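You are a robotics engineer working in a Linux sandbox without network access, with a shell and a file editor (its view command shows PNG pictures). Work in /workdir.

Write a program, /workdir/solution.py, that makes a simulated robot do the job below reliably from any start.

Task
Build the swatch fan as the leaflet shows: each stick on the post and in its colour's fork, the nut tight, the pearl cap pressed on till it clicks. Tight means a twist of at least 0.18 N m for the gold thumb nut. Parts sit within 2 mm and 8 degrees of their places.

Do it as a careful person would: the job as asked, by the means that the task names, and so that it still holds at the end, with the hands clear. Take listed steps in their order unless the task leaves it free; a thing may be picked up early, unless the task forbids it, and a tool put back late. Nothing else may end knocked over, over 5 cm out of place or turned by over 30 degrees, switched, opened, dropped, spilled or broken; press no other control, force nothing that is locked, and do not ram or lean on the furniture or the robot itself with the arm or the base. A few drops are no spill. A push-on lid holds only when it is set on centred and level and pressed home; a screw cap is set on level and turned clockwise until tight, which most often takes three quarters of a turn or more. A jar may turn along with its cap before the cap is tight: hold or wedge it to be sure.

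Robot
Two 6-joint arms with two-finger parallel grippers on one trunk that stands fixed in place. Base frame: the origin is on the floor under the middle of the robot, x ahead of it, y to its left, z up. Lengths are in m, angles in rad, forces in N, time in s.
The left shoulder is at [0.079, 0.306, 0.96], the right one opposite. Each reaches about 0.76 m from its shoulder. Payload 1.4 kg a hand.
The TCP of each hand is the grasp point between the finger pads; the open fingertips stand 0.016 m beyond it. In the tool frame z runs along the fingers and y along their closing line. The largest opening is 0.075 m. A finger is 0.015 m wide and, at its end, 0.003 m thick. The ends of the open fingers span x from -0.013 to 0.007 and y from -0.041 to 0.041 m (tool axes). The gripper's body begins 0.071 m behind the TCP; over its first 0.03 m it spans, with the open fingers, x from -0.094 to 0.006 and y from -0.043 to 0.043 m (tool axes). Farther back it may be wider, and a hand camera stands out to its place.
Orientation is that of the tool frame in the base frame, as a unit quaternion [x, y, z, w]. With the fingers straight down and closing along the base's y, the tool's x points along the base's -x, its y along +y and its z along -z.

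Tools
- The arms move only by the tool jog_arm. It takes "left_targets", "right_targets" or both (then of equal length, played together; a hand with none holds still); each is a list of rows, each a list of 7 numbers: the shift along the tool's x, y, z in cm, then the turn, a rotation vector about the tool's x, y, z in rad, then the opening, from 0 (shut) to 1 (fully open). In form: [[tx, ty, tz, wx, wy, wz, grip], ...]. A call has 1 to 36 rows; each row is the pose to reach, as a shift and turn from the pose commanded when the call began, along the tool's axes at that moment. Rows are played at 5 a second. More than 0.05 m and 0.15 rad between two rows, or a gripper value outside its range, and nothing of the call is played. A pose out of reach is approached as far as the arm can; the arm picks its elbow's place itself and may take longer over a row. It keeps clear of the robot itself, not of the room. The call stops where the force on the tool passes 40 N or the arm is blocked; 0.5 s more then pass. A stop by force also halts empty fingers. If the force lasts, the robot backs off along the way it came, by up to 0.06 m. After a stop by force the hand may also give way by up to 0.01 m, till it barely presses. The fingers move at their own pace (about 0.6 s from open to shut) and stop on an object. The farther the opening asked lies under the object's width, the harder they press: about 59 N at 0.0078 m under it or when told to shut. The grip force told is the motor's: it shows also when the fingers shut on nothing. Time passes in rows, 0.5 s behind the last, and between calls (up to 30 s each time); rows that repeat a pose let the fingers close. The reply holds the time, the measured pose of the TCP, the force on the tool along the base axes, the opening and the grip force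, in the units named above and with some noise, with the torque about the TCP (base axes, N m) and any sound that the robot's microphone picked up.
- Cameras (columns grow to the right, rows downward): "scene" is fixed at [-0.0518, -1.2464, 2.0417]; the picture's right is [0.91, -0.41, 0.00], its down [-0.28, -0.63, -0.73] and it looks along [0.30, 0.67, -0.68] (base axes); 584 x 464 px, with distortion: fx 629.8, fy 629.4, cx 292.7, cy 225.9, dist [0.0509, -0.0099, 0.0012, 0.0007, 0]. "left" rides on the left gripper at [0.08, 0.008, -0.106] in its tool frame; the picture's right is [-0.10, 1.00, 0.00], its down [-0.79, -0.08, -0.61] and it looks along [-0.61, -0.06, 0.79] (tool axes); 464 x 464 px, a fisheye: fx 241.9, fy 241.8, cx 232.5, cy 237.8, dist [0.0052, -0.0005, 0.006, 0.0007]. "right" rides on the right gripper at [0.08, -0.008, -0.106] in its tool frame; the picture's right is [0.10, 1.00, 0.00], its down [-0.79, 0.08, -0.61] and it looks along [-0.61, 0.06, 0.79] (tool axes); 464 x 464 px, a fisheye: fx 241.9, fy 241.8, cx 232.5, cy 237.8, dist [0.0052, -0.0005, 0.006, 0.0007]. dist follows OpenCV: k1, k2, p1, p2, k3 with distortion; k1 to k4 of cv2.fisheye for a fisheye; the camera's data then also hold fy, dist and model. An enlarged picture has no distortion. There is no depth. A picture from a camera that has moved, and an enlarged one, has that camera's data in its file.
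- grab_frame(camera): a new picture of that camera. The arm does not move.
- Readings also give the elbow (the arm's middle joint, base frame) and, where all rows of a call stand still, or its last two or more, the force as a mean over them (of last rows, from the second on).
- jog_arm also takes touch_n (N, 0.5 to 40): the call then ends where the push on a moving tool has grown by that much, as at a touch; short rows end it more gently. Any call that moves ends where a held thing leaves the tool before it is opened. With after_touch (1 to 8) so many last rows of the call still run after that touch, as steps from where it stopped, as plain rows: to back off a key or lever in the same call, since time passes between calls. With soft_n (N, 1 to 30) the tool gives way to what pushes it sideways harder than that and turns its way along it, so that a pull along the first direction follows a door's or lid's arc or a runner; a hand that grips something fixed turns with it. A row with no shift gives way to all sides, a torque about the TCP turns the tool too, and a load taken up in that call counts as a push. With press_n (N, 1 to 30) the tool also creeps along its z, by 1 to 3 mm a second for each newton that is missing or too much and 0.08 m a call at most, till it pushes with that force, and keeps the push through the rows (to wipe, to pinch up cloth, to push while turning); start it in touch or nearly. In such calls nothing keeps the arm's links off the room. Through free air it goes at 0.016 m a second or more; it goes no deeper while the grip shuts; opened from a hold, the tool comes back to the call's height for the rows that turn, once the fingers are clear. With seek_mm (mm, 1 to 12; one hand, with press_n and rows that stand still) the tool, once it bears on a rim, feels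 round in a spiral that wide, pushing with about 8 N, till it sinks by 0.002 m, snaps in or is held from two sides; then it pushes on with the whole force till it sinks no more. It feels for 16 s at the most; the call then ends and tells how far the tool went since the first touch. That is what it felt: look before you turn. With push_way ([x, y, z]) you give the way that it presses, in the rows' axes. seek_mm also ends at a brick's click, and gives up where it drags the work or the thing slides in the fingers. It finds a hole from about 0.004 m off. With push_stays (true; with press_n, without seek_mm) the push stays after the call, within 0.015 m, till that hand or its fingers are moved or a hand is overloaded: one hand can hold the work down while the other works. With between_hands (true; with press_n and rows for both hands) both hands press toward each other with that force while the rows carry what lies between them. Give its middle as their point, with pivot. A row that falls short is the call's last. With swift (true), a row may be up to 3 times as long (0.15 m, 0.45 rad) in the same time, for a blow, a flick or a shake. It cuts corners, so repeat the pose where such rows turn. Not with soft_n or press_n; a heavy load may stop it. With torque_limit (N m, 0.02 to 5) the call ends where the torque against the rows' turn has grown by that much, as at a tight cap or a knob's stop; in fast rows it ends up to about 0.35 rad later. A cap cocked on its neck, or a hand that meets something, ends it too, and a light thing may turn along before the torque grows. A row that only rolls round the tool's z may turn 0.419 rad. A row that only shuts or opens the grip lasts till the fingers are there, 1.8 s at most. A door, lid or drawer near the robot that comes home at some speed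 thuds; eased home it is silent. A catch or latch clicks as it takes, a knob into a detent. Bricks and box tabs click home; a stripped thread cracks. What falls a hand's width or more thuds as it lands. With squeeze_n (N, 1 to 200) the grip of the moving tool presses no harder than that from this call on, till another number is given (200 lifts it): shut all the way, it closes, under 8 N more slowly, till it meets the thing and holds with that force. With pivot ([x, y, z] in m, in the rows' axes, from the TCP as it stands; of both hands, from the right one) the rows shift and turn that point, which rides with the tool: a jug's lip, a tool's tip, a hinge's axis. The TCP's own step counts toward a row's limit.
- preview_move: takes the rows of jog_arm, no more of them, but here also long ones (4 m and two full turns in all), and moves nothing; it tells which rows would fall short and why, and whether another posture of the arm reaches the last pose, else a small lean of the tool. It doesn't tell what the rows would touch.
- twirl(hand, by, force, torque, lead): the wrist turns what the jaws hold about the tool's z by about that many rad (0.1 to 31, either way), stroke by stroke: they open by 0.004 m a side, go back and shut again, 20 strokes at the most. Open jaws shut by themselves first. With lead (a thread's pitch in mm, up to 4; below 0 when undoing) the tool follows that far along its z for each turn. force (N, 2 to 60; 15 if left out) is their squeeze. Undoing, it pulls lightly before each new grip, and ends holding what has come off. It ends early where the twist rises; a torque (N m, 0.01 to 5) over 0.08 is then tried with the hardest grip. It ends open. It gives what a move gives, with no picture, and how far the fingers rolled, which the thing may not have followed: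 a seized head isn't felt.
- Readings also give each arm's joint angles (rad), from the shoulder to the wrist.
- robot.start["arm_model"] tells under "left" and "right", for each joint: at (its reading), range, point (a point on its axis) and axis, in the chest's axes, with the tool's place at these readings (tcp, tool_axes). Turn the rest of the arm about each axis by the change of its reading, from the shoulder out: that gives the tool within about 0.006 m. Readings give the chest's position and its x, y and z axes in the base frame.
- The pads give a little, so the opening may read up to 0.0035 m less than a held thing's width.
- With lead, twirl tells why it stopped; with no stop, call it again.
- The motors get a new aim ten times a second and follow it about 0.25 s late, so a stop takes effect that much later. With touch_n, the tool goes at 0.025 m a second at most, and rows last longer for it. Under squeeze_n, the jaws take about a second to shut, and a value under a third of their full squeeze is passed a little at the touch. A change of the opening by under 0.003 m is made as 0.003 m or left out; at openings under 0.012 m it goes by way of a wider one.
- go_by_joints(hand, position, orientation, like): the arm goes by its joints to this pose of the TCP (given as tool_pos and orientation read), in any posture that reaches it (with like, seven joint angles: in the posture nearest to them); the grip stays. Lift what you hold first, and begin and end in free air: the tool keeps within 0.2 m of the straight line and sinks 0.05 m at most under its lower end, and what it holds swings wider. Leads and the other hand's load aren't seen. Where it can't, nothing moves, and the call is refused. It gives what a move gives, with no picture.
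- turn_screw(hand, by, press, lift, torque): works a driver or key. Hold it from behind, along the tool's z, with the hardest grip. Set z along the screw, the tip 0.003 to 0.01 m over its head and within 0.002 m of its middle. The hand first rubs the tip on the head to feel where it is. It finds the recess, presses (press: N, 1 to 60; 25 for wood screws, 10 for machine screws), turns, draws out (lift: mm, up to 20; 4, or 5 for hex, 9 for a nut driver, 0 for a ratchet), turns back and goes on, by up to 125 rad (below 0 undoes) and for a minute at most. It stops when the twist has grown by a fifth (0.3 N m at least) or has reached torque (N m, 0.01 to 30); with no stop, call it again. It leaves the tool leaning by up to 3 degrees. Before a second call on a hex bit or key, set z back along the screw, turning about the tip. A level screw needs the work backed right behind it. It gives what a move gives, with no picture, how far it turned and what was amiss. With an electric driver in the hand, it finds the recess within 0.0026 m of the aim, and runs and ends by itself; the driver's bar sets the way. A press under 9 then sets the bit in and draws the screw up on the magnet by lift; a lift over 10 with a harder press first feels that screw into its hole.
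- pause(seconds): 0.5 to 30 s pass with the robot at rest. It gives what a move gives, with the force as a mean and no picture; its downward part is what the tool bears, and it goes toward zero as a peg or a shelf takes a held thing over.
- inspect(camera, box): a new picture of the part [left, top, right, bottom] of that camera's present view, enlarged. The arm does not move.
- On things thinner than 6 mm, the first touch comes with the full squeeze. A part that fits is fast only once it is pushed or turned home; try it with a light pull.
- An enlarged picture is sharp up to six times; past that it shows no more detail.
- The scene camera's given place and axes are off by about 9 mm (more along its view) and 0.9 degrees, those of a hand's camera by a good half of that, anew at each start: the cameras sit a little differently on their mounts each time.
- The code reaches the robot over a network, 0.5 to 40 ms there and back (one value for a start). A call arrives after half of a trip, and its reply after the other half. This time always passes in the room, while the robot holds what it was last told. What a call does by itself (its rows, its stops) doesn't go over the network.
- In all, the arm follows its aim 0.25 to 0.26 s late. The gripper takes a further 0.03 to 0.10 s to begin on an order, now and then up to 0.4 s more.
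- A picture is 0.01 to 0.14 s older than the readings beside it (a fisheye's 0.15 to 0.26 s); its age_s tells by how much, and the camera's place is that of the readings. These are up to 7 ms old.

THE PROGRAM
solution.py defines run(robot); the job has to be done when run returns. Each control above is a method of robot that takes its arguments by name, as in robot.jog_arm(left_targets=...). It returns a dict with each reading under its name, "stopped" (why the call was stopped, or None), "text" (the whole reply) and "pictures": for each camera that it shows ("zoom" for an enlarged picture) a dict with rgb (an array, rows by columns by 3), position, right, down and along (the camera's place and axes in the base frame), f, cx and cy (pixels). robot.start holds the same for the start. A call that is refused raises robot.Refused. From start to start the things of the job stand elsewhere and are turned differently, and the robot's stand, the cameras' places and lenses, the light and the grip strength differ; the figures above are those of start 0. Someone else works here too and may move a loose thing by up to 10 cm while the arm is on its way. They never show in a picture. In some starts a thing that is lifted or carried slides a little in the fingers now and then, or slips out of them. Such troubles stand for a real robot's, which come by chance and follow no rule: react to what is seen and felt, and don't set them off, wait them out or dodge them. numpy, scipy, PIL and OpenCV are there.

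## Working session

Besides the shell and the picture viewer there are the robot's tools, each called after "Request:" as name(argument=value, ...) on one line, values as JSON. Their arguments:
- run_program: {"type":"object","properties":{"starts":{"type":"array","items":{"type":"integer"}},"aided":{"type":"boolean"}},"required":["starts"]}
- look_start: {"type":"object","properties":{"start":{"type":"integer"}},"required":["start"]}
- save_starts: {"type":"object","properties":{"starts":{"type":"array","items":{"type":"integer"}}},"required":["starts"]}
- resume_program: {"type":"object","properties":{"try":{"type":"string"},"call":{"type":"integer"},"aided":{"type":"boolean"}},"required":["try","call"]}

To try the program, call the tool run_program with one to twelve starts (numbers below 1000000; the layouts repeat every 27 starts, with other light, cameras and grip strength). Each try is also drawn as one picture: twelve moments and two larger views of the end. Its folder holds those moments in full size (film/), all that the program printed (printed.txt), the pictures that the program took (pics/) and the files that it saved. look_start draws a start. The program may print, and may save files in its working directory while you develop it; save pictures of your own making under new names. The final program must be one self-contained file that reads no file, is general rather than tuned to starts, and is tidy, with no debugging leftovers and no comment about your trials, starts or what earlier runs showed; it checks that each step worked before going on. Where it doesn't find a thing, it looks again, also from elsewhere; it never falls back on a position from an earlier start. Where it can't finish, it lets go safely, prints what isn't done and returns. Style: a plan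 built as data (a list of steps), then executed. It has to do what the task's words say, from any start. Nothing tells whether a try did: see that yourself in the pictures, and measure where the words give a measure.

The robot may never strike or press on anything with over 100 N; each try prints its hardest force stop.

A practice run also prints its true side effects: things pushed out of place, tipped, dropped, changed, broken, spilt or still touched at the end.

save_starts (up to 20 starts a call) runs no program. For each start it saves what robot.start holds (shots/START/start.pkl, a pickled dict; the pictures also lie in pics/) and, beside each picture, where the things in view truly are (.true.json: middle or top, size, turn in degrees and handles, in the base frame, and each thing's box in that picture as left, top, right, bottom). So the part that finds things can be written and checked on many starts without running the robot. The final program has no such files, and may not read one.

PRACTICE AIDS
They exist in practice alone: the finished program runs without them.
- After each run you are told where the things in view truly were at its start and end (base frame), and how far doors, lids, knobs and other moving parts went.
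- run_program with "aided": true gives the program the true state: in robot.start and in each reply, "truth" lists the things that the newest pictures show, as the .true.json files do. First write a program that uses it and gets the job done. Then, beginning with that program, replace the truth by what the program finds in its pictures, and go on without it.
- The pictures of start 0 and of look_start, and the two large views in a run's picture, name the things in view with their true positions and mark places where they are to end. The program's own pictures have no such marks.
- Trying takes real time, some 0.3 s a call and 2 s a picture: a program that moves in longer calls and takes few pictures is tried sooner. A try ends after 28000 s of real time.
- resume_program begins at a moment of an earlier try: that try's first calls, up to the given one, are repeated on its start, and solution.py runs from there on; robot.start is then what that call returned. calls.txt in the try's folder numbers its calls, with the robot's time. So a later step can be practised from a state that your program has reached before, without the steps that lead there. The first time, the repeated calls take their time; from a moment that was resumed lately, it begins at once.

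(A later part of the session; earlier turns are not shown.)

```bash
cd /workdir; cat src/70_hub.py src/80_plan.py
```

```text
    # ------------------------------------------------------------ cover, nut and cap: finding and fetching

    def take_stock(self):
        """Notes what lies on the table now that the sticks are gone."""
        views = [self.survey(self.use(arm), number) for arm, number in zip(self.arms[:1] + 3 * self.arms[1:], (0, 1, 3, 0))]
        self.seek_stand((2, 0.5), views[1:])
        self.obstacles = clutter(views, self.stand, self.front, self.laid)

    def seek_part(self, part):
        """Looks for a part all over the table."""
        area = Area((self.front, WORK_X[1]), WORK_Y, 2 * MM)
        for number, side in ((0, 1), (3, 1), (2, 1), (1, 1), (4, 1), (0, 0), (1, 0), (3, 0), (4, 0), (2, 0)):
            arm = self.use(self.arms[side])
            view = self.survey(arm, number)
            for place, score in round_spots(view, part, area, 5):
                if score > 0.3:
                    zoom = arm.look(place, 80 * MM)
                    fit, = find_part([zoom], part, [place], 5)
                    note('  spot', part.name, place * 1e3, score, quality(zoom, part, fit), is_part(zoom, part, fit))
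                    if is_part(zoom, part, fit):
                        self.parts[part] = zoom.at_height(fit.pose[:3, 3], (place[2] + fit.pose[2, 3]) / 2)
                        return
        raise Trouble(f"the {part.name} is nowhere to be seen")

    def measure(self, part):
        """How a part lies, from two close views.  Returns its pose and the views."""
        for _ in range(3):
            if part not in self.parts:
                self.seek_part(part)
            place = self.parts.pop(part)
            arm = self.use(min(self.arms, key=lambda arm: norm(place[:2] - arm.chain.points[0, :2])))
            yaws = arm.chain.bearing(place) + span(75, 15) * DEG
            poses, settings = viewpoints(arm, place, yaws, [10, 20, 30, 40], [0.2, 0.24, 0.29, 0.35], 0.08)
            if not len(poses):
                raise Trouble(f"the {part.name} is out of reach")
            cost = 3 * settings[:, 2] + 0.6 * np.abs(settings[:, 1] - 25 * DEG)
            sights = unit((poses @ arm.mount)[:, :3, 3] - place)
            merits = np.minimum(norm(sights[:, None] - sights), 0.85) - cost[:, None] - cost
            views = []
            for index in np.unravel_index(merits.argmax(), merits.shape):
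                arm.travel(poses[index], FULL_OPENING)
                views.append(arm.look(place, 90 * MM))
            fits = find_part(views, part, [place, place], 10)
            pose = sighted_from(views, fits)
            note('  measured', part.name, pose[:3, 3] * 1e3, 'tilt', [round(tilt_of(f.pose) / DEG) for f in fits], [round(quality(v, part, f), 2) for v, f in zip(views, fits)])
            if any(is_part(view, part, fit) for view, fit in zip(views, fits)):
                self.parts[part] = pose[:3, 3]
                if min(quality(view, part, fit) for view, fit in zip(views, fits)) > 0.35:
                    return pose, views
        raise Trouble(f"it cannot be made out how the {part.name} lies")

    def headroom(self, poses):
        """How far the gripper's body and the camera stay above what is on the table."""
        points = carry(poses, HAND)
        things = cKDTree(np.vstack([self.obstacles, [[9, 9]]])).query(points[..., :2])[0]
        post = norm(points[..., :2] - self.stand[:2, 3])
        ground = np.select([post < 25 * MM, post < 135 * MM, things < 12 * MM], [PIN_TOP, 46 * MM, 21 * MM], 0)
        return (points[..., 2] - TABLE - ground).min(-1)

    def best_grip(self, part, pose, views, failed):
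        """The arm and the tool's pose with which to take a part, so that it can be stood up if need be."""
        axis = pose[:3, 2]
        yaws = span(175, 7) * DEG
        if tilt_of(pose) < UPRIGHT:
            axis = np.array([0, 0, 1.0])
        elif norm(axis[:2]) > 0.2:
            yaws = np.arctan2(axis[1], axis[0]) + np.add.outer([0, np.pi], span(10, 10) * DEG).ravel()
        cost = 3 * footing(views, part, pose, yaws) + sum(np.exp(-(np.sin(yaws - yaw) / 0.4) ** 2) for yaw in failed)
        tries = grid(np.arange(len(yaws)), TILTS)
        yaw, pitch, cost = yaws[tries[:, 0].astype(int)], tries[:, 1], cost[tries[:, 0].astype(int)]
        grips = part_grip(part, pose, yaw, pitch)
        tilts = np.arccos(np.clip((axis @ grips[:, :3, :3]) @ downward((0, 0, 0), 0, TILTS)[:, 2, :3].T, -1, 1))
        cost += (tilts / 0.8 + (TILTS / 2) ** 2).min(1) + (pitch / 2) ** 2 + 0.4 * (np.abs(pitch) > DEG)
        cost += 30 * np.maximum(12 * MM - self.headroom(grips), 0)
        options = []
        for arm in self.arms:
            room = np.minimum(arm.room(grips), arm.room(raised(grips, 55 * MM)) + 0.03)
            costs = np.where((room > 0.04) & (self.headroom(grips) > -3 * MM), cost - np.minimum(room, 0.25), np.inf)
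            options.append((costs.min() + 0.2 * (arm.side == "left"), arm, costs.argmin()))
        least, arm, best = min(options, key=lambda option: option[0])
        note('  grip', arm.side, 'yaw', round(yaw[best] / DEG), 'pitch', round(pitch[best] / DEG), 'cost', least, 'footing', footing(views, part, pose, yaw[best:best + 1]), 'headroom', self.headroom(grips[best]))
        if not np.isfinite(least):
            raise Trouble(f"the {part.name} is out of reach")
        return arm, yaw[best], pitch[best]

    def take_part(self, arm, part, pose, yaw, pitch):
        """Grips and lifts the part.  Returns its pose in the hand, or None."""
        opening = 2 * part.radius + 9 * MM
        self.use(arm).travel(raised(part_grip(part, pose, yaw, pitch), 30 * MM), opening)
        for done in range(4):
            view = arm.look(pose[:3, 3], 65 * MM)
            fit = fit_part(view, part, pose, 4 if done else 7, (1.5, 4))
            if not is_part(view, part, fit, 0.45):
                note('  not seen', quality(view, part, fit))
                return None
            pose = frame(pose[:3, :3], view.at_height(fit.pose[:3, 3], pose[2, 3]))
            off = gap(view.tool, part_grip(part, pose, yaw, pitch))[:3]
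            note('  at part', quality(view, part, fit), off * 1e3, 'depth', (fit.pose[2, 3] - pose[2, 3]) * 1e3)
            if norm(off) < 1.6 * MM or done == 3:
                break
            (arm.settle if off[2] < -10 * MM or off[2] > -2 * MM else arm.ease)(part_grip(part, pose, yaw, pitch))
        if norm(off) > 3 * MM:
            return None
        arm.grip(0)
        note('  width', arm.width)
        if not part.fills(arm.width):
            arm.grip(opening)
            return None
        self.load = Load(arm, arm.aimed, opening)
        del self.parts[part]
        held = inv(view.tool) @ pose
        held[1, 3] = 0
        arm.move(raised(arm.aimed, 25 * MM), step=8 * MM)
        return held

    def see_held(self, arm, part, held):
        """The part's pose in the hand, which may have changed."""
        if not part.fills(arm.width):
            raise Trouble(f"the {part.name} slipped out of the fingers")
        view = arm.look(carry(arm.pose, held[:3, 3]), 60 * MM)
        pose = view.tool @ held
        fit = refine([view], part.model, pose, spread(1.5, 1.5, 1.5, 1), 1.2 * MM)
        if quality(view, part, fit) < 0.7:
            others = [fit_part(view, part, pose, 4, (1.5, 5)), *find_part([view], part, [pose[:3, 3]], 7)]
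            fit = max([fit] + [other for other in others if other.pose[:3, 2] @ pose[:3, 2] > 0.6],
                      key=lambda one: quality(view, part, one) + 0.27 * (one is fit))
        seen = inv(view.tool) @ fit.pose
        note('    held', quality(view, part, fit), seen[:3, 3] * 1e3, seen[:3, 2], 'was', held[:3, 3] * 1e3)
        if quality(view, part, fit) < 0.58:
            return held
        sight = unit(seen[:3, 3] - arm.camera_on_tool()[:3, 3])
        slide = seen[:3, 3] - held[:3, 3]
        across = slide - sight * (slide @ sight)
        turned = norm(seen[:3, 2] - held[:3, 2]) > 4.5 * DEG
        return frame((seen if turned else held)[:3, :3], held[:3, 3] + (across if norm(across) < 1.5 * MM else slide))

    def stand_up(self, arm, part, held):
        """Sets the held part down on the bare table, as upright as the hand can turn it."""
        places = grid(np.arange(self.front + 0.04, 0.5, 0.01), arm.sign * np.arange(0.04, 0.43, 0.01))
        free = cKDTree(np.vstack([self.obstacles, [[9, 9]]])).query(places)[0]
        free = np.min([free, norm(places - self.stand[:2, 3]) - 0.14, places[:, 0] - self.front], 0)
        away = norm(places - arm.chain.points[0, :2])
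        places = places[np.argsort(np.abs(away - 0.36) - 6 * np.minimum(free, 0.055))[:12]]
        tries = grid(np.arange(len(places)), span(60, 20) * DEG, TILTS)
        places, pitch = places[tries[:, 0].astype(int)], tries[:, 2]
        poses = downward((0, 0, 0), arm.chain.bearing(places) + tries[:, 1], pitch)
        poses[:, :2, 3] = places - (poses @ held)[:, :2, 3]
        poses[:, 2, 3] = TABLE - carry(poses, np.vstack([carry(held, part.hull[::5]), FINGERTIP]))[..., 2].min(1)
        tilts = np.arccos(np.clip((poses @ held)[:, 2, 2], -1, 1))
        room = np.minimum(arm.room(poses), arm.room(raised(poses, 55 * MM)) + 0.03)
        cost = tilts / 0.8 + (pitch / 2) ** 2 + 0.1 * np.abs(tries[:, 1]) + 0.005 * tries[:, 0] - np.minimum(room, 0.2)
        cost += 30 * np.maximum(12 * MM - self.headroom(poses), 0) + 100 * (room < 0.04)
        best = poses[cost.argmin()]
        note('  stand up at', best[:3, 3] * 1e3, 'pitch', round(pitch[cost.argmin()] / DEG), 'tilt', tilts[cost.argmin()] / DEG, 'cost', cost.min(), 'headroom', self.headroom(best))
        self.load = self.load._replace(place=best)
        self.parts[part] = (best @ held)[:3, 3]
        self.put_back()

    def fetch(self, part):
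        """Gets the part into a hand, both upright.  Returns the arm and the part's pose in the hand."""
        failed = []
        for _ in range(9):
            pose, views = self.measure(part)
            if part is COVER and pose[2, 2] < 0:
                pose = pose @ turn("x", np.pi)
            if tilt_of(pose) < UPRIGHT:
                pose = shift(*pose[:3, 3])
            arm, yaw, pitch = self.best_grip(part, pose, views, failed)
            ready = tilt_of(pose) < UPRIGHT and abs(pitch) < DEG
            if ready and self.bring_post(arm):
                continue
            held = self.take_part(arm, part, pose, yaw, pitch)
            if held is None:
                failed.append(yaw)
                arm.rise()
                continue
            held = self.see_held(arm, part, held)
            if ready and held[2, 2] < -np.cos(UPRIGHT):
                return arm, held
            self.stand_up(arm, part, held)
            failed = []
        raise Trouble(f"the {part.name} could not be picked up")

    # ------------------------------------------------------------ cover, nut and cap: fitting

    def post(self, height):
        return np.r_[self.stand[:2, 3], self.stand[2, 3] + height]

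    def bring_post(self, arm):
        """Slides the stand nearer if this arm's upright hand has little play over the post.  Tells if it did."""
        if len(arm.yaws(self.post(PIN_TOP))) > 15:
            return False
        place = self.free_place([arm])
        if norm(place - self.stand[:2, 3]) > 12 * MM:
            self.move_stand(turn("z", yaw_of(self.stand), (*place, TABLE)))
            return True
        if len(arm.yaws(self.post(PIN_TOP))) < 2:
            raise Trouble("the post is out of reach")
        return False

    def see_stand(self, arm, reach=5):
        """Finds the stand in this arm's view.  Returns how far it is from where it was."""
        view = arm.look()
        fit = fit_stand(view, self.stand, self.laid, reach)
        if not is_stand(fit, self.laid):
            fit = find_stand(view, self.laid, (1.5, 0.3), [self.stand[:2, 3]])
        if not fit:
            raise Trouble("the stand is not where it was")
        moved, self.stand = norm(gap(self.stand, fit.pose)[:2]), fit.pose
        note('    stand', round(fit.support, 2), self.stand[:3, 3] * 1e3, yaw_of(self.stand) / DEG)
        return moved

    def height_on_post(self, arm, part):
        """The height of the part's foot over the table if it is on the post, else None."""
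        for _ in range(2):
            target = self.post(60 * MM)
            bearing = arm.chain.bearing(target)
            poses, settings = viewpoints(arm, target, bearing + span(60, 15) * DEG, range(10, 41, 5), [0.19, 0.22, 0.26])
            if not len(poses):
                raise Trouble("the post is out of reach")
            cost = np.abs(settings - [bearing, 25 * DEG, 0.19]) @ [0.3, 1, 5]
            self.use(arm).travel(poses[cost.argmin()], FULL_OPENING)
            if self.see_stand(arm, 8) < 15 * MM:
                break
        view = arm.look(self.post(65 * MM), 75 * MM)
        heights = np.arange(-2, (PIN_TOP - part.home) / MM + 2, 0.5)
        pose = shift(*self.post(part.home + part.height / 2))
        pose = search(view, part.model, pose, nudges(span(1, 1), heights), 0.6 * MM)[0]
        fit = refine([view], part.model, pose, spread(1, 2, 1, 1), 1.2 * MM)
        toward = unit((view.eye - pose[:3, 3])[:2])
        beyond = (fit.pose[:2, 3] - self.stand[:2, 3]) @ toward / ((view.eye - fit.pose[:3, 3])[:2] @ toward)
        height = (fit.pose[:3, 3] - beyond * (view.eye - fit.pose[:3, 3]))[2] - self.stand[2, 3] - part.height / 2
        note('  on post', part.name, quality(view, part, fit), 'height', height * 1e3, (fit.pose[:3, 3] - self.post(part.height / 2)) * 1e3, tilt_of(fit.pose) / DEG)
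        return height if is_part(view, part, fit, 0.5) else None

    def over_post(self, held, yaw, height, part, aside=(0, 0, 0)):
        """The tool's pose that holds the part upright over the post, its foot at that height."""
        lean = np.arctan2(held[0, 2], -held[2, 2])
        return downward(self.post(height + part.height / 2) + aside, yaw, lean) @ shift(*-held[:3, 3])

    def foot(self, arm, part, held):
        """Where the held part's underside is, from the foot of the post."""
        return carry(arm.pose, held[:3, 3]) - self.post(part.height / 2)

    def yaw_over_post(self, arm, part):
        """The hand's yaw for fitting a part; the nut needs play to be turned in."""
        yaws = arm.yaws(self.post(PIN_TOP))
        if not len(yaws):
            raise Trouble("the post is out of reach")
        return yaws[len(yaws) * 3 // 4] if part is NUT else yaws[len(yaws) // 2]

    def thread_on(self, part):
        """Fetches the part and feels it onto the pin.  Returns the arm, the part's pose in the hand and the yaw."""
        arm, held = self.fetch(part)
        for each in self.arms:
            each.heard = ""
        for _ in range(3):
            yaw = self.yaw_over_post(arm, part)
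            arm.travel(self.over_post(held, yaw, PIN_TOP + 16 * MM, part))
            held = self.see_held(arm, part, held)
            if self.see_stand(arm, 8) < 15 * MM:
                break
        for count in range(8):
            aside = 4.5 * MM * heading(yaw + np.pi / 2) * (count % 4 == 0)
            arm.settle(self.over_post(held, yaw, PIN_TOP + 6 * MM, part, aside), step=6 * MM)
            if self.see_stand(arm, 0) > 5 * MM:
                raise Trouble("the stand is not where it was")
            held = self.see_held(arm, part, held)
            if held[2, 2] > -np.cos(12 * DEG):
                raise Trouble(f"the {part.name} has turned in the fingers")
            if aside.any():
                arm.ease(self.over_post(held, yaw, PIN_TOP - 8 * MM, part, aside))
                over = np.clip(self.foot(arm, part, held)[2] - PIN_TOP, -4 * MM, 4 * MM)
                note('  touch', self.foot(arm, part, held) * 1e3)
                sight = unit(held[:3, 3] - arm.camera_on_tool()[:3, 3])
                held = shift(*sight / sight[2] * over) @ held
            elif self.feel(arm, part, held, yaw, count - 1):
                if self.see_stand(arm, 0) > 5 * MM:
                    raise Trouble("the stand is not where it was")
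                self.load = None
                return arm, held, yaw
        raise Trouble(f"the {part.name} does not go onto the pin")

    def hold_on_post(self, part):
        """Gets the part onto the post and keeps hold of it.  It may be there already from an earlier try."""
        arm = self.arms[1]
        height = self.height_on_post(arm, part) if self.again else None
        if height is None:
            return self.thread_on(part)
        yaw, held = self.yaw_over_post(arm, part), turn("y", np.pi, (0, 0, TIP - part.bite + MM))
        arm.travel(self.over_post(held, yaw, PIN_TOP + 12 * MM, part), 2 * part.radius + 12 * MM)
        if self.see_stand(arm) > 6 * MM:
            raise Trouble("the stand is not where it was")
        arm.settle(self.over_post(held, yaw, height, part))
        arm.grip(0)
        return arm, held, yaw

    def feel(self, arm, part, held, yaw, tries):
        """Rubs the part lightly on the pin's top, wider with each try.  Tells if it sank onto the pin."""
        lead = np.zeros(3)
        for count in range(5):
            wanted = 0.35 * MM * np.sqrt(count * (1 + tries)) * heading(2.4 * (5 * tries + count))
            arm.ease(self.over_post(held, yaw, PIN_TOP - 7 * MM, part, wanted + lead))
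            foot = self.foot(arm, part, held)
            note('  feel', tries, count, wanted * 1e3, foot * 1e3, arm.reply[arm.side + '_ft_force'])
            if foot[2] < PIN_TOP - 2.5 * MM:
                return True
            lead = np.clip(lead + 0.8 * (wanted - foot) * [1, 1, 0], -3 * MM, 3 * MM)
        return False

    def release(self, arm, opening):
        """Takes all push off what is held, and opens the fingers."""
        if norm(gap(arm.pose, arm.aimed)[:3]) > 5 * MM:
            arm.go(arm.line(arm.pose, 8 * MM))
        arm.grip(opening)

    def fit_cover(self):
        arm, held, yaw = self.hold_on_post(COVER)
        arm.ease(self.over_post(held, yaw, COVER.home, COVER))
        self.release(arm, 45 * MM)
        height = self.height_on_post(arm, COVER)
        if height is None or height > COVER.home + 3 * MM:
            raise Trouble("the hub cover does not lie on the sticks")

    def start_nut(self):
        """Lowers the nut to the thread and turns it in under a light push."""
        arm, held, yaw = self.hold_on_post(NUT)
        arm.ease(self.over_post(held, yaw, THREAD_TOP - 7 * MM, NUT))
        note('  nut at', self.foot(arm, NUT, held) * 1e3)
        last = min(arm.yaws(self.post(PIN_TOP)), default=yaw)
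        yaws = np.r_[np.arange(yaw, last, -0.12), last]
        arm.play(arm.follow(self.over_post(held, yaws, THREAD_TOP - 7 * MM, NUT)), torque_limit=0.15)
        self.release(arm, 42 * MM)
        height = self.height_on_post(arm, NUT)
        if height is None or height > THREAD_TOP + 3 * MM:
            raise Trouble("the thumb nut is not on its thread")

    def tighten_nut(self):
        """Runs the nut down stroke by stroke, until it takes the twist that is asked for."""
        arm = max(self.arms[::-1], key=lambda arm: len(arm.yaws(self.post(PIN_TOP))))
        self.bring_post(arm)
        if self.height_on_post(arm, NUT) is None:
            raise Trouble("the thumb nut is not seen on the post")
        yaws = arm.yaws(self.post(PIN_TOP))
        if len(yaws) < 6:
            raise Trouble("the hand has no room to turn the nut")
        height = THREAD_TOP + 2.5 * MM + TIP
        arm.travel(downward(self.post(height + 30 * MM), yaws[-1]), 42 * MM)
        if self.see_stand(arm) > 6 * MM:
            raise Trouble("the stand is not where it was")
        arm.settle(downward(self.post(height), yaws[-1]))
        stroke = np.linspace(yaws[-1], yaws[0], int((yaws[-1] - yaws[0]) / 0.14) + 2)
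        idle = [0.05]
        for count in range(int(70 / (yaws[-1] - yaws[0]))):
            arm.grip(0)
            if not NUT.fills(arm.width):
                raise Trouble("the fingers missed the thumb nut")
            push = 6 * MM if count < 2 else MM
            stopped = arm.play(arm.follow(downward(self.post(height - push), stroke)), torque_limit=0.12)
            note('  stroke', count, bool(stopped), (arm.pose[:3, 3] - self.post(height)) * 1e3, arm.twist, arm.reply['time'])
            if not stopped:
                idle.append(arm.twist)
            tight = stopped and self.wring(arm, height, stroke, np.clip(np.median(idle), 0.02, 0.12))
            self.release(arm, 42 * MM)
            if tight:
                break
            back = np.linspace(self.yaw_on(arm, stroke), stroke[0], 15)[1:]
            if arm.play(arm.follow(downward(self.post(height), np.r_[back, back[-1], back[-1]])), swift=True):
                raise Trouble("the hand was stopped at the nut")
        else:
            raise Trouble("the thumb nut does not come tight")
        height = self.height_on_post(arm, NUT)
        if height is None or height > NUT.home + 1.5 * MM:
            raise Trouble("the thumb nut has not come down on the cover")

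    @staticmethod
    def yaw_on(arm, stroke):
        """The yaw that the upright hand is aimed at, counted as in the stroke."""
        return stroke.mean() + wrap(yaw_of(arm.aimed) + np.pi - stroke.mean())

    def wring(self, arm, height, stroke, friction):
        """Turns the gripped nut on in small steps, bearing down so that the stand stays.  Tells if it got tight."""
        yaw, twists = self.yaw_on(arm, stroke), [0, 0]
        while yaw > stroke[-1] and (len(twists) < 10 or np.median(twists[-5:]) > 0.05):
            yaw -= 0.05 if min(twists[-2:]) < 0.5 * TIGHT else 0.025
            push = min(10 + 2 * len(twists), 40) * MM
            arm.move(downward(self.post(height - push), yaw), step=6 * MM)
            twists.append(arm.twist - friction)
            note('    wring', yaw / DEG, (arm.aim - arm.bias - arm.joints)[5] / DEG, arm.twist, arm.reply[arm.side + '_ft_force'], (arm.pose[:3, 3] - self.post(height)) * 1e3)
            if min(twists[-3:]) > TIGHT:
                return True
        return False

    def clicked(self):
        return any(word in arm.heard for arm in self.arms for word in ("click", "snap"))

    def fit_cap(self):
        """Presses the cap on, a little harder at a time, until it is heard to click."""
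        arm, held, yaw = self.hold_on_post(CAP)
        for depth in np.arange(20, 125, 12) * MM:
            home = self.clicked()
            arm.move(self.over_post(held, yaw, PIN_TOP - depth, CAP), step=5 * MM)
            note('  press', depth * 1e3, self.foot(arm, CAP, held) * 1e3, arm.reply[arm.side + '_ft_force'], arm.heard)
            if home or arm.force[2] > 32:
                break
        self.release(arm, 30 * MM)
        height = self.height_on_post(arm, CAP)
        if not self.clicked() or height is None or height > CAP.home + 1.5 * MM:
            raise Trouble("the pearl cap has not clicked home")

    # ------------------------------------------------------------ when something goes wrong

    def put_back(self):
        """Lays down what a hand holds."""
        arm, place, opening = self.load
        if arm.width > 4 * MM:
            arm.travel(raised(place, 20 * MM))
            arm.ease(place)
        self.load = None
        arm.grip(opening)
        arm.move(raised(arm.aimed, 20 * MM), step=8 * MM)

    def let_go(self):
        """Leaves both hands empty and up in the air."""
        if self.load:
            try:
                self.put_back()
            except (Trouble, self.robot.Refused):
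                self.load = None
        for arm in self.arms:
            if not arm.parked:
                if not arm.opening:
                    self.release(arm, arm.width + 12 * MM)
                arm.rise()


# ---------------------------------------------------------------- the plan

def plan(job):
    """The steps: a name, what to call, and its arguments."""
    return [
        ("find the fingertips", job.learn_hands),
        ("calibrate the arms", job.calibrate),
        ("find the sticks", job.find_sticks),
        ("bring the stand within reach", job.face_stand, range(5)),
        *[(f"lay the {NAMES[number]} stick", job.lay_stick, number) for number in range(5)],
        ("turn the stand", job.face_stand, range(5, 10)),
        *[(f"lay the {NAMES[number]} stick", job.lay_stick, number) for number in range(5, 10)],
        ("look over the table", job.take_stock),
        ("put on the hub cover", job.fit_cover),
        ("put on the thumb nut", job.start_nut),
        ("tighten the thumb nut", job.tighten_nut),
        ("press on the pearl cap", job.fit_cap),
    ]


def attempt(job, step, arguments, tries=4):
    """Does a step, and does it again if it fails.  Returns the last trouble, or None."""
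    for count in range(tries):
        job.again = count > 0
        try:
            if job.again:
                job.let_go()
                if job.front is not None:
                    job.look_at_stand(job.arms[count % 2])
            step(*arguments)
            return None
        except (Trouble, job.robot.Refused) as trouble:
            last = trouble
            note('TROUBLE', trouble)
    return last


def run(robot):
    job = Job(robot)
    steps = plan(job)
    for index, (name, step, *arguments) in enumerate(steps):
        trouble = attempt(job, step, arguments)
        if trouble:
            print(f"Stopped because {trouble}. Not done: {'; '.join(left[0] for left in steps[index:])}.")
            break
        note('DONE', name, job)
    for last_step in (job.let_go, *(arm.park for arm in job.arms)):
        try:
            last_step()
        except (Trouble, robot.Refused) as trouble:
            print(f"The hands may not be clear: {trouble}.")
```

```bash
cd /workdir; cat src/50_parts.py src/90_dev.py; cat dev/lib.py; cat dev/rec.py
```

```text
# ---------------------------------------------------------------- cover, nut and cap

class Part:
    """A turned part.  Its frame is in its middle, with z along its axis; the figures are given in mm.

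    profile and faces hold radii and heights, bite is how far past the middle the fingertips are to go,
    and home is the height over the table at which its underside is to end.
    """

    def __init__(self, name, colour, profile, faces, bore, bite, home):
        self.name, self.colour, self.bite, self.home = name, colour, bite * MM, home * MM
        self.radius, self.height = np.max(profile, 0) * MM
        middle = np.array([0, self.height / 2])
        self.profile, self.faces, self.bore = np.array(profile) * MM - middle, np.array(faces) * MM - middle, bore * MM
        self.hull = np.vstack([circle((0, 0, z), radius, 60, 0)[:, :3] for radius, z in self.profile])

    def fills(self, width):
        """Whether fingers that are so far apart hold this part."""
        return -4 * MM < width - 2 * self.radius < 1.5 * MM

    def model(self, eye):
        """The outline, and the rim and hole of the flat face that is in view."""
        sight = unit(eye)
        across = unit(np.cross(sight, (0.01, 0.002, 1)))
        flat = self.hull @ np.array([across, np.cross(sight, across)]).T / (1 - self.hull @ sight / norm(eye))[:, None]
        loop = cv2.convexHull((flat / MM).astype(np.float32), returnPoints=False)[:, 0]
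        loop = np.r_[loop, loop[0]]
        walked = np.r_[0, np.cumsum(norm(np.diff(flat[loop], axis=0)))]
        points = np.stack([np.interp(np.linspace(0, walked[-1], 48, endpoint=False), walked, values)
                           for values in self.hull[loop].T], -1)
        along = unit(np.roll(points, -1, 0) - np.roll(points, 1, 0))
        parts = [edges(points, unit(np.cross(along, sight)), along, 0)]
        for radius, z in self.faces:
            if np.sign(z) * unit(eye - (0, 0, z))[2] > 0.2:
                rim = circle((0, 0, z), radius, 40, 0, 0.7)
                parts += [rim[rim[:, 3:6] @ sight > 0.2], circle((0, 0, z), self.bore, 14, 0, 1.5)]
        return np.vstack(parts)


COVER = Part("hub cover", (140, 115, 108), profile=[(15.6, 0), (16, 0.4), (16, 7.6), (15.6, 8)],
             faces=[(15.6, 8), (15.6, 0)], bore=3, bite=2.5, home=44)
NUT = Part("thumb nut", (125, 95, 32), profile=[(8, 0), (13, 4.3), (13.3, 5.7), (13.3, 11.6), (12.6, 13)],
           faces=[(12.4, 13), (8, 0)], bore=2.85, bite=3.5, home=52)
CAP = Part("pearl cap", WHITE, profile=[(7.9, 0), (8.5, 0.6), (8.5, 12), (6.4, 16), (1, 18)],
           faces=[(7.7, 0)], bore=2.85, bite=6, home=67)


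def pointing(axis, place):
    """A pose with its z along the axis."""
    lean = np.arccos(np.clip(axis[2], -1, 1))
    return frame(rot(lean * heading(np.arctan2(axis[1], axis[0]) + np.pi / 2)), place)


AXES = [rot(tilt * DEG * heading(angle))[:, 2] for tilt in range(0, 181, 18)
        for angle in np.linspace(0, 2 * np.pi, max(1, int(19 * np.sin(tilt * DEG))), endpoint=False)]


def quality(view, part, fit):
    """The share of a fitted part's edges that the picture shows crisply.  Shading does not count."""
    found = visible_edges(view, part.model, fit.pose)
    if len(found) < 12:
        return 0.0
    points = carry(fit.pose, found[:, :3])
    pixels = view.pixels(points)
    normal = unit(view.pixels(points + 1e-4 * found[:, 6:9] @ fit.pose[:3, :3].T) - pixels)[:, ::-1] * [1, -1]
    step = max(0.25 * MM * view.lens.focal[0] / norm(view.eye - fit.pose[:3, 3]), 1)
    light = blur(np.log(view.image + 12), 0.6 * step)
    lines = sample(light, pixels[:, None] + step * np.arange(-4, 5)[:, None] * normal[:, None])
    crisp = norm(1.5 * (lines[:, 2:5] - lines[:, 4:7]) - 0.5 * (lines[:, :3] - lines[:, 6:])).max(1)
    return fit.support * np.average(np.clip((crisp - 0.02) / 0.06, 0, 1), weights=found[:, 12])


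def merit(view, part, fit):
    """What speaks for a fit: the edges that are there less those that are not."""
    return (quality(view, part, fit) - 0.5) * visible_edges(view, part.model, fit.pose)[:, 12].sum()


def locate(view, part, pose, reach):
    """The part, lying as in the pose, within so many mm of it: how much speaks for it, and where."""
    offsets = nudges(span(reach, 1))
    offsets[:, :3] = offsets[:, :3] @ pose[:3, :3]
    pose, share = search(view, part.model, pose, offsets, 0.8 * MM)
    return (share - 0.55) * visible_edges(view, part.model, pose)[:, 12].sum(), pose


def find_part(views, part, places, reach):
    """The part near a place given for each view, however it lies: a fit for each view."""
    tries = [[locate(view, part, pointing(axis, place), reach) for view, place in zip(views, places)]
             for axis in AXES if part is not COVER or axis[2] > 0]
    tries.sort(key=lambda found: -sum(score for score, _ in found))
    upward = [found for found in tries[6:] if found[0][1][2, 2] > 0.9]
    results = [[refine([view], part.model, pose, spread(8, 8, 15, 1), 1.5 * MM) for view, (_, pose) in zip(views, found)]
               for found in tries[:6] + upward[:2]]
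    return max(results, key=lambda fits: sum(merit(view, part, fit) for view, fit in zip(views, fits))
               - 30 * norm(fits[0].pose[:3, 2] - fits[-1].pose[:3, 2]))


def fit_part(view, part, pose, reach, slack=(1.5, 2)):
    """The part, sought up to so many mm from a pose; slack is the doubt in height (mm) and level (degrees)."""
    pose = locate(view, part, pose, reach)[1]
    return refine([view], part.model, pose, spread(8, *slack, 1), 1.5 * MM)


def is_part(view, part, fit, least=0.55):
    points = carry(fit.pose, 0.6 * part.hull[::7])
    colours = sample(blur(view.image, 2), view.pixels(points))
    return quality(view, part, fit) > least and (part is COVER or np.mean(likeness(colours, part.colour)) > 0.25)


def sighted_from(views, fits):
    """The pose on which fits in several views agree; each tells little of the depth."""
    weights = [np.eye(3) - 0.95 * np.outer(*[unit(view.eye - fit.pose[:3, 3])] * 2) for view, fit in zip(views, fits)]
    place = np.linalg.solve(sum(weights), sum(weight @ fit.pose[:3, 3] for weight, fit in zip(weights, fits)))
    return pointing(unit(sum(fit.pose[:3, 2] for fit in fits)), place)


def round_spots(view, part, area, count):
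    """Places in the picture with a round outline of the part's size and about its colour, best first."""
    points = area.points(TABLE + 6 * MM + part.height / 2)
    shown = view.sees(points)
    middles = view.pixels(points[shown])
    radii = (1.04 * part.radius * view.lens.focal[0] / norm(points[shown] - view.eye))[:, None, None]
    light = blur(np.log(view.image + 12), 0.8)
    slopes = [cv2.Sobel(light, -1, *order, scale=1 / 8) for order in ((1, 0), (0, 1))]
    ways = heading(np.arange(20) * np.pi / 10)[:, :2]
    rim = 0
    for way in ways:
        across, along = (norm(slopes[0] * x + slopes[1] * y) for x, y in (way, (way[1], -way[0])))
        edge = np.clip((across - along) / 0.05, -0.5, 1).astype(np.float32)
        rim = rim + sample(edge, middles[:, None] + radii * np.outer([0.92, 1.0, 1.1], way)).max(1) / len(ways)
    inner = sample(blur(view.image, 1.0), middles[:, None] + 0.55 * radii * ways[::2])
    score = np.zeros(shown.shape)
    score[shown] = rim * (0.4 + 0.6 * likeness(inner, part.colour).mean(1))
    return [(np.r_[place, points[0, 0, 2]], score[cell]) for place, cell in area.peaks(score, count, 18 * MM)]


def footing(views, part, pose, yaws):
    """For each yaw of the hand, from 0 to 1: how uneven or high it is where the fingers would come down."""
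    low = carry(pose, part.hull)[:, 2].min()
    spots = grid(span(10, 1) * MM, np.multiply.outer([-1, 1], part.radius + np.arange(2, 11) * MM).ravel(), [0])
    points = carry(turn("z", yaws, (*pose[:2, 3], low + 3 * MM)), spots)
    costs, seen = 0, 0
    for view in views:
        scale = MM * view.lens.focal[0] / norm(view.eye - pose[:3, 3])
        light = np.log(view.image + 12)
        fine = blur(light, 0.35 * scale)
        slope = np.hypot(*(norm(cv2.Sobel(fine - blur(light, 1.2 * scale), -1, *order)) for order in ((1, 0), (0, 1))))
        cost = cv2.dilate(np.clip(slope * scale / 8 / 0.06 - 0.5, 0, 1).astype(np.float32), np.ones((7, 7)))
        if low < TABLE + 4 * MM:
            cost = np.maximum(cost, np.clip(fine[..., 0] - fine[..., 2] - 0.2, 0, 0.2) / 0.2)
        own = np.zeros(cost.shape, np.float32)
        cv2.fillConvexPoly(own, cv2.convexHull(view.pixels(carry(pose, 1.12 * part.hull)).astype(np.int32)), 1)
        shown = view.sees(points) & (sample(own, view.pixels(points)) < 0.5)
        costs, seen = costs + shown * sample(cost, view.pixels(points)), seen + shown
    return costs.sum(1) / np.maximum(seen.sum(1), 1)


# ---- dev tail
import pickle, traceback, glob, io, os, time as _time
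np.set_printoptions(precision=2, suppress=True, linewidth=220)
_OUT = open('out.txt', 'w'); _LOG = []; _STATE = {}
class _P(pickle.Pickler):
    def persistent_id(s, o):
        if isinstance(o, type) and globals().get(o.__name__) is o and o.__module__ == Job.__module__: return o.__name__
        if isinstance(o, _Rec): return '_robot'
        if isinstance(o, Part): return next(k for k in ('COVER', 'NUT', 'CAP') if globals()[k] is o)
class _U(pickle.Unpickler):
    def persistent_load(s, n): return _STATE['robot'] if n == '_robot' else globals()[n]
def note(*a):
    n = sum(1 for e in _LOG if e[2].get('pictures'))
    if isinstance(a[0], str) and a[0] == 'TROUBLE': print(*a)
    if isinstance(a[0], str) and a[0] == 'DONE':
        job = a[2]; a = a[:2]
        last = _LOG[-1][2]
        with open(f'snap_{len(_LOG) - 1 + _STATE.get("base", 0):04d}.pkl', 'wb') as f:
            _P(f).dump((job, a[1], _STATE['robot'].start, len(_LOG) - 1 + _STATE.get('base', 0), _STATE.get('reading')))
    _OUT.write(f'[{len(_LOG) - 1}/{n - 1}] ' + ' '.join(('%.4g' % x if isinstance(x, float) else str(x)) for x in a) + '\n'); _OUT.flush()
class _Rec:
    def __init__(s, robot): s._r = robot; s.start = robot.start; s.Refused = robot.Refused; _LOG.append(('start', {}, robot.start))
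    def __getattr__(s, name):
        def call(**kw):
            try: r = getattr(s._r, name)(**kw)
            except s.Refused as e:
                note('REFUSED', name, e); _LOG.append((name, kw, {'refused': str(e)})); raise
            _LOG.append((name, kw, r))
            x = [l for l in r.get('text', '').split('\n') if not l.startswith(('left_', 'right_', 'chest', 'time:')) and 'joints allow' not in l and l.strip()]
            if name not in ('grab_frame', 'inspect') and (x or r.get('stopped')): note('   >>', name, r.get('stopped') or '', ' | '.join(x)[:500])
            return r
        return call
_run, _Job, _plan = run, Job, plan
def run(robot):
    global plan
    rec = _STATE['robot'] = _Rec(robot); t0 = _time.time()
    try:
        if os.path.exists('/workdir/dev/resume.txt') and robot.start.get('time', 1) > 0.5:
            job, done, start, base, _ = _U(open(open('/workdir/dev/resume.txt').read().strip(), 'rb')).load()
            rec.start = start; _STATE['base'] = base; _STATE['resumed'] = job
            fresh = Job(rec)
            for k, v in fresh.__dict__.items(): job.__dict__.setdefault(k, v)
            for a, b in zip(job.arms, fresh.arms):
                for k, v in b.__dict__.items(): a.__dict__.setdefault(k, v)
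            def plan(j):
                j.__dict__ = job.__dict__
                steps = _plan(j)
                return steps[[s[0] for s in steps].index(done) + 1:]
        if os.path.exists('/workdir/dev/hook.py'): exec(open('/workdir/dev/hook.py').read(), globals())
        _run(rec)
    except Exception:
        note(traceback.format_exc()); print(traceback.format_exc()[-300:])
    finally:
        note('END real', _time.time() - t0, 'cpu', _time.process_time())
        pickle.dump(_LOG, open('log.pkl', 'wb'))
import glob,pickle,json,sys,time,os
exec(compile(''.join(open(f).read() for f in sorted(glob.glob('/workdir/src/[1-8]*.py'))),'all','exec'))
np.set_printoptions(precision=3,suppress=True,linewidth=200)
class Fake:
    def __init__(s,start): s.start=start
def overlay(view,model,pose,scale=2,masked=True,im=None,col=(0,255,0)):
    if im is None: im=cv2.resize(np.clip(view.image,0,255).astype(np.uint8),None,fx=scale,fy=scale,interpolation=cv2.INTER_CUBIC)
    E=visible_edges(view,model,pose,masked)
    for p in view.pixels(carry(pose,E[:,:3])): cv2.circle(im,tuple(np.round(((p+.5)*scale-.5)*8).astype(int)),6,col,-1,cv2.LINE_AA,3)
    return im
def show(ims,cols=3,name='/workdir/m.png'):
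    h=max(i.shape[0] for i in ims); w=max(i.shape[1] for i in ims); ims=[np.pad(i,((0,h-i.shape[0]),(0,w-i.shape[1]),(0,0))) for i in ims]
    while len(ims)%cols: ims.append(0*ims[0])
    cv2.imwrite(name,np.vstack([np.hstack(ims[i:i+cols]) for i in range(0,len(ims),cols)])[:,:,::-1])
def label(im,t): cv2.putText(im,str(t),(3,14),0,.5,(255,255,0),1,cv2.LINE_AA); return im
def note(*a): print(*a)
class Done(BaseException): pass
class Replay:
    """Answers calls from a recorded run, in order; raises Done at the given call or where the calls differ."""
    class Refused(Exception): pass
    def __init__(s,run,until=10**9):
        s.log=pickle.load(open(f'/workdir/runs/{run}/log.pkl','rb')); s.start=s.log[0][2]; s.i=0; s.until=until
    def __getattr__(s,name):
        def call(**kw):
            s.i+=1
            if s.i>s.until or s.i>=len(s.log) or s.log[s.i][0]!=name: raise Done(f'{s.i} {name}')
            if 'refused' in s.log[s.i][2]: raise s.Refused(s.log[s.i][2]['refused'])
            return s.log[s.i][2]
        return call
def replay(name,until=10**9,quiet=True,own=True):
    """Runs the run's own solution.py on its log; returns its namespace and the frames' locals at the stop."""
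    src=open(f'/workdir/runs/{name}/solution.py').read().split('# ---- dev tail')[0]; ns={'note':(lambda *a:None) if quiet else print,'__name__':'sol'}
    if own: exec(compile(src,'sol','exec'),ns)
    else: ns=globals(); ns['note']=(lambda *a:None) if quiet else print
    try: ns['run'](Replay(name,until))
    except BaseException as e:
        tb=e.__traceback__; loc={}
        if not isinstance(e,Done): import traceback; traceback.print_exc()
        while tb: loc[tb.tb_frame.f_code.co_name]=dict(tb.tb_frame.f_locals); tb=tb.tb_next
        return ns,loc
    return ns,{}
class _Un(pickle.Unpickler):
    def persistent_load(s,n): return None if n=='_robot' else globals()[n]
    def find_class(s,m,n): return globals()[n] if n in ('Sighting','Load','Fit') else super().find_class(m,n)
def snap(path): return _Un(open(glob.glob('/workdir/runs/'+path)[0],'rb')).load()[0]
def views_of(run,arm):
    """All pictures of that arm in a run, as Views under the arm's calibration: {picture number: (view, truth)}"""
    out={}; n=-1
    for name,kw,r in pickle.load(open(f'/workdir/runs/{run}/log.pkl','rb')):
        if arm.side+'_tool_pos' in r: arm.take(r)
        if r.get('pictures'):
            n+=1
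            if kw.get('camera')==arm.side: out[n]=(View(list(r['pictures'].values())[0],arm),{t['name']:t for t in r.get('truth',[])})
    return out
class Run:
    def __init__(s,name):
        s.name=name; s.log=pickle.load(open(f'/workdir/runs/{name}/log.pkl','rb')); s.rec=pickle.load(open(f'/workdir/runs/{name}/rec.pkl','rb')); s.arms={k:Arm(Fake(s.log[0][2]),k) for k in('left','right')}
        s.picno={}; n=-1
        for i,e in enumerate(s.log):
            if e[2].get('pictures'): n+=1; s.picno[i]=n
    def un(s,x):
        import copy
        if isinstance(x,dict) and 'view' in x:
            a=copy.copy(s.arms[x['side']]); i=x['view']; j=i
            while x['side']+'_tool_pos' not in s.log[j][2] or (j>0 and s.log[j][0] in('grab_frame','inspect')): j-=1
            while j>0 and s.log[j][0]=='jog_arm' and x['side']+'_targets' not in s.log[j][1]: j-=1
            a.take(s.log[j][2]); a.errors,a.mount,a.gain=x['errors'],x['mount'],x['gain']
            v=View(list(s.log[i][2]['pictures'].values())[0],a); v.truth={t['name']:t for t in s.log[i][2].get('truth',[])}; v.tag=f'{s.name[9:]}:{s.picno[i]}'; return v
        if isinstance(x,dict) and 'part' in x: return globals()[x['part']]
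        if isinstance(x,dict) and 'fit' in x: return Fit(*x['fit'])
        if isinstance(x,list): return [s.un(y) for y in x]
        return x
    def calls(s,fn,caller=None):
        for e in s.rec:
            if e['fn']==fn and (caller is None or e['caller'] in caller.split()): yield e
def runs(pat='024'): return [d.split('/')[-2] for d in sorted(glob.glob(f'/workdir/runs/{pat}*/rec.pkl'))]
def pmap(f,xs):
    import multiprocessing as mp
    cv2.setNumThreads(1)
    with mp.Pool(2) as p: return p.map(f,xs,1)
MD=np.array([1e3,1e3,1e3,57.3,57.3,57.3])
"""rec.py RUN...: replays a run with its own code and records the vision calls."""
from lib import *
import copy
def record(name):
    src=open(f'/workdir/runs/{name}/solution.py').read().split('# ---- dev tail')[0]; ns={'note':lambda *a:None,'__name__':'sol'}
    exec(compile(src,'sol','exec'),ns); R=Replay(name); out=[]; depth=[0]
    init=ns['View'].__init__
    def vinit(s,p,a): init(s,p,a); s.call=R.i
    ns['View'].__init__=vinit
    def pack(x):
        if isinstance(x,ns['View']): a=x.arm; return {'view':x.call,'side':a.side,'errors':a.errors.copy(),'mount':a.mount.copy(),'gain':a.gain.copy()}
        if isinstance(x,ns['Part']): return {'part':[k for k in('COVER','NUT','CAP') if ns[k] is x][0]}
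        if isinstance(x,ns['Fit']): return {'fit':tuple(x)}
        if isinstance(x,(list,tuple)): return [pack(y) for y in x]
        if isinstance(x,np.ndarray): return x.copy()
        return x if isinstance(x,(int,float,str,type(None),np.floating,np.bool_,np.integer)) else None
    def wrapf(k):
        f=ns[k]
        def g(*a,**kw):
            fr=sys._getframe(1); e=None
            if not depth[0]:
                e=dict(fn=k,caller=fr.f_code.co_name,caller2=fr.f_back.f_code.co_name,args=pack(a),kw=kw,loc={q:pack(v) for q,v in fr.f_locals.items() if q in('held','number','reach','done','count')})
                j=fr.f_locals.get('self')
                if j is not None: e.update(stand=pack(j.stand),laid=j.laid)
            depth[0]+=1
            try: r=f(*a,**kw)
            finally: depth[0]-=1
            if e: e['res']=pack(r); out.append(e)
            return r
        ns[k]=g
    for k in('follow_stick','fit_stand','fit_stick','find_stand','find_stick','fit_part','find_part','round_spots','footing','clutter','quality'): wrapf(k)
    try: ns['run'](R)
    except Done as e: print('stopped at',e)
    pickle.dump(out,open(f'/workdir/runs/{name}/rec.pkl','wb')); print(name,len(out),R.i,len(R.log))
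for n in sys.argv[1:]: record(n)
```

```bash
cd /workdir; cat runs/025_start63/out.txt | cut -c1-260 | tail -50; cat /tmp/r1.txt
```

```text
[2/1] fingers left 1 [ 5.56 -1.68 -0.62  0.09 -0.24 -0.05]
[6/3] fingers right 0.9773 [ 6.69 -1.44  3.9  -0.07 -0.24  0.07]
[8/4] DONE find the fingertips
[11/5] cal left 0.95 201 [-8.38 10.54  4.01 -0.51  2.47 -0.03]
[13/6] cal left 0.96 179 [ 0.28  0.9   0.81  0.02  0.12 -0.09]
[15/7] cal left 0.94 166 [-0.11 -0.44  1.18  0.01 -0.07  0.11]
[17/8] cal left 0.96 164 [-2.21  0.25  0.32  0.04  0.22 -0.25]
[19/9] cal left 0.93 232 [-0.11 -0.81 -0.11  0.18  0.34 -0.04]
[21/10] cal left 0.92 174 [-0.04 -2.27  2.29 -0.09  0.34  0.07]
[23/11] cal left 0.95 190 [-0.61 -0.45  0.52  0.28  0.41 -0.03]
[26/12] cal right 0.95 209 [-6.45  0.6  -9.82  3.26  0.89 -1.16]
[28/13] cal right 0.96 236 [-1.25  0.97  5.2  -0.28  0.14  0.19]
[30/14] cal right 0.95 165 [ 1.43 -1.52  2.72 -0.13 -0.44 -0.15]
[32/15] cal right 0.94 232 [-0.82 -1.79 -0.17  0.1  -0.23 -0.08]
[34/16] cal right 0.94 183 [ 1.39 -0.39 -0.    0.12 -0.31 -0.15]
[36/17] cal right 0.94 225 [ 0.01 -1.2  -0.86 -0.11 -0.28  0.02]
[38/18] cal right 0.94 208 [ 0.7   0.06 -2.09  0.01 -0.03 -0.01]
[38/18] errors [array([-1.4, -1.6,  0.4,  1.1,  0.8, -2.4]), array([ 2.1, -1.1,  0.2, -2.5,  1.1, -1.4])] [array([-0.03, -0.01, -0.1 , -0.14]), array([-0.01,  0.07, -0.1 , -0.03])] [0.48 0.   0.74]
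[38/18] DONE calibrate the arms
[38/18] front 0.3
[38/18] sticks {0: ([0.551, 0.2382, 0.762], 10), 1: ([0.5602, -0.288, 0.762], -3), 2: ([0.5368, 0.3164, 0.762], 9), 3: ([0.5616, -0.2483, 0.762], -3), 4: ([0.5577, 0.2003, 0.762], 12), 5: ([0.5574, -0.3671, 0.762], -2), 6: ([0.5303, 0.3569, 0.762], 10), 7: ([0
[38/18] DONE find the sticks
[38/18] face [0.41 0.  ] -179 [0.29 0.29 0.28 0.28 0.28]
[38/18] stand off [-75.89  -4.12] 112
[49/19] lift [ 8.6  -3.67 36.9 ] [-1.64  0.64  5.47]
[50/19] TROUBLE the left arm does not reach there
[55/20] face [0.41 0.  ] -178 [0.29 0.29 0.28 0.28 0.28]
[55/20] stand off [-72.03  -5.28] 112
[67/21] lift [10.66 -5.28 39.03] [-0.93  1.7   6.  ]
[68/21] TROUBLE the left arm does not reach there
[72/22] face [0.41 0.  ] -178 [0.29 0.29 0.28 0.28 0.28]
[72/22] stand off [-67.53  -4.32] 112
[82/23] lift [10.29 -4.28 35.83] [-1.46  0.84  5.77]
[83/23] TROUBLE the left arm does not reach there
[88/24] face [0.41 0.  ] -178 [0.29 0.29 0.28 0.28 0.28]
[88/24] stand off [-63.51  -5.89] 112
[100/25] lift [12.08 -3.02 38.51] [-0.44  1.22  5.78]
[101/25] TROUBLE the left arm does not reach there
[104/25] END real 442.5 cpu 48.61
```

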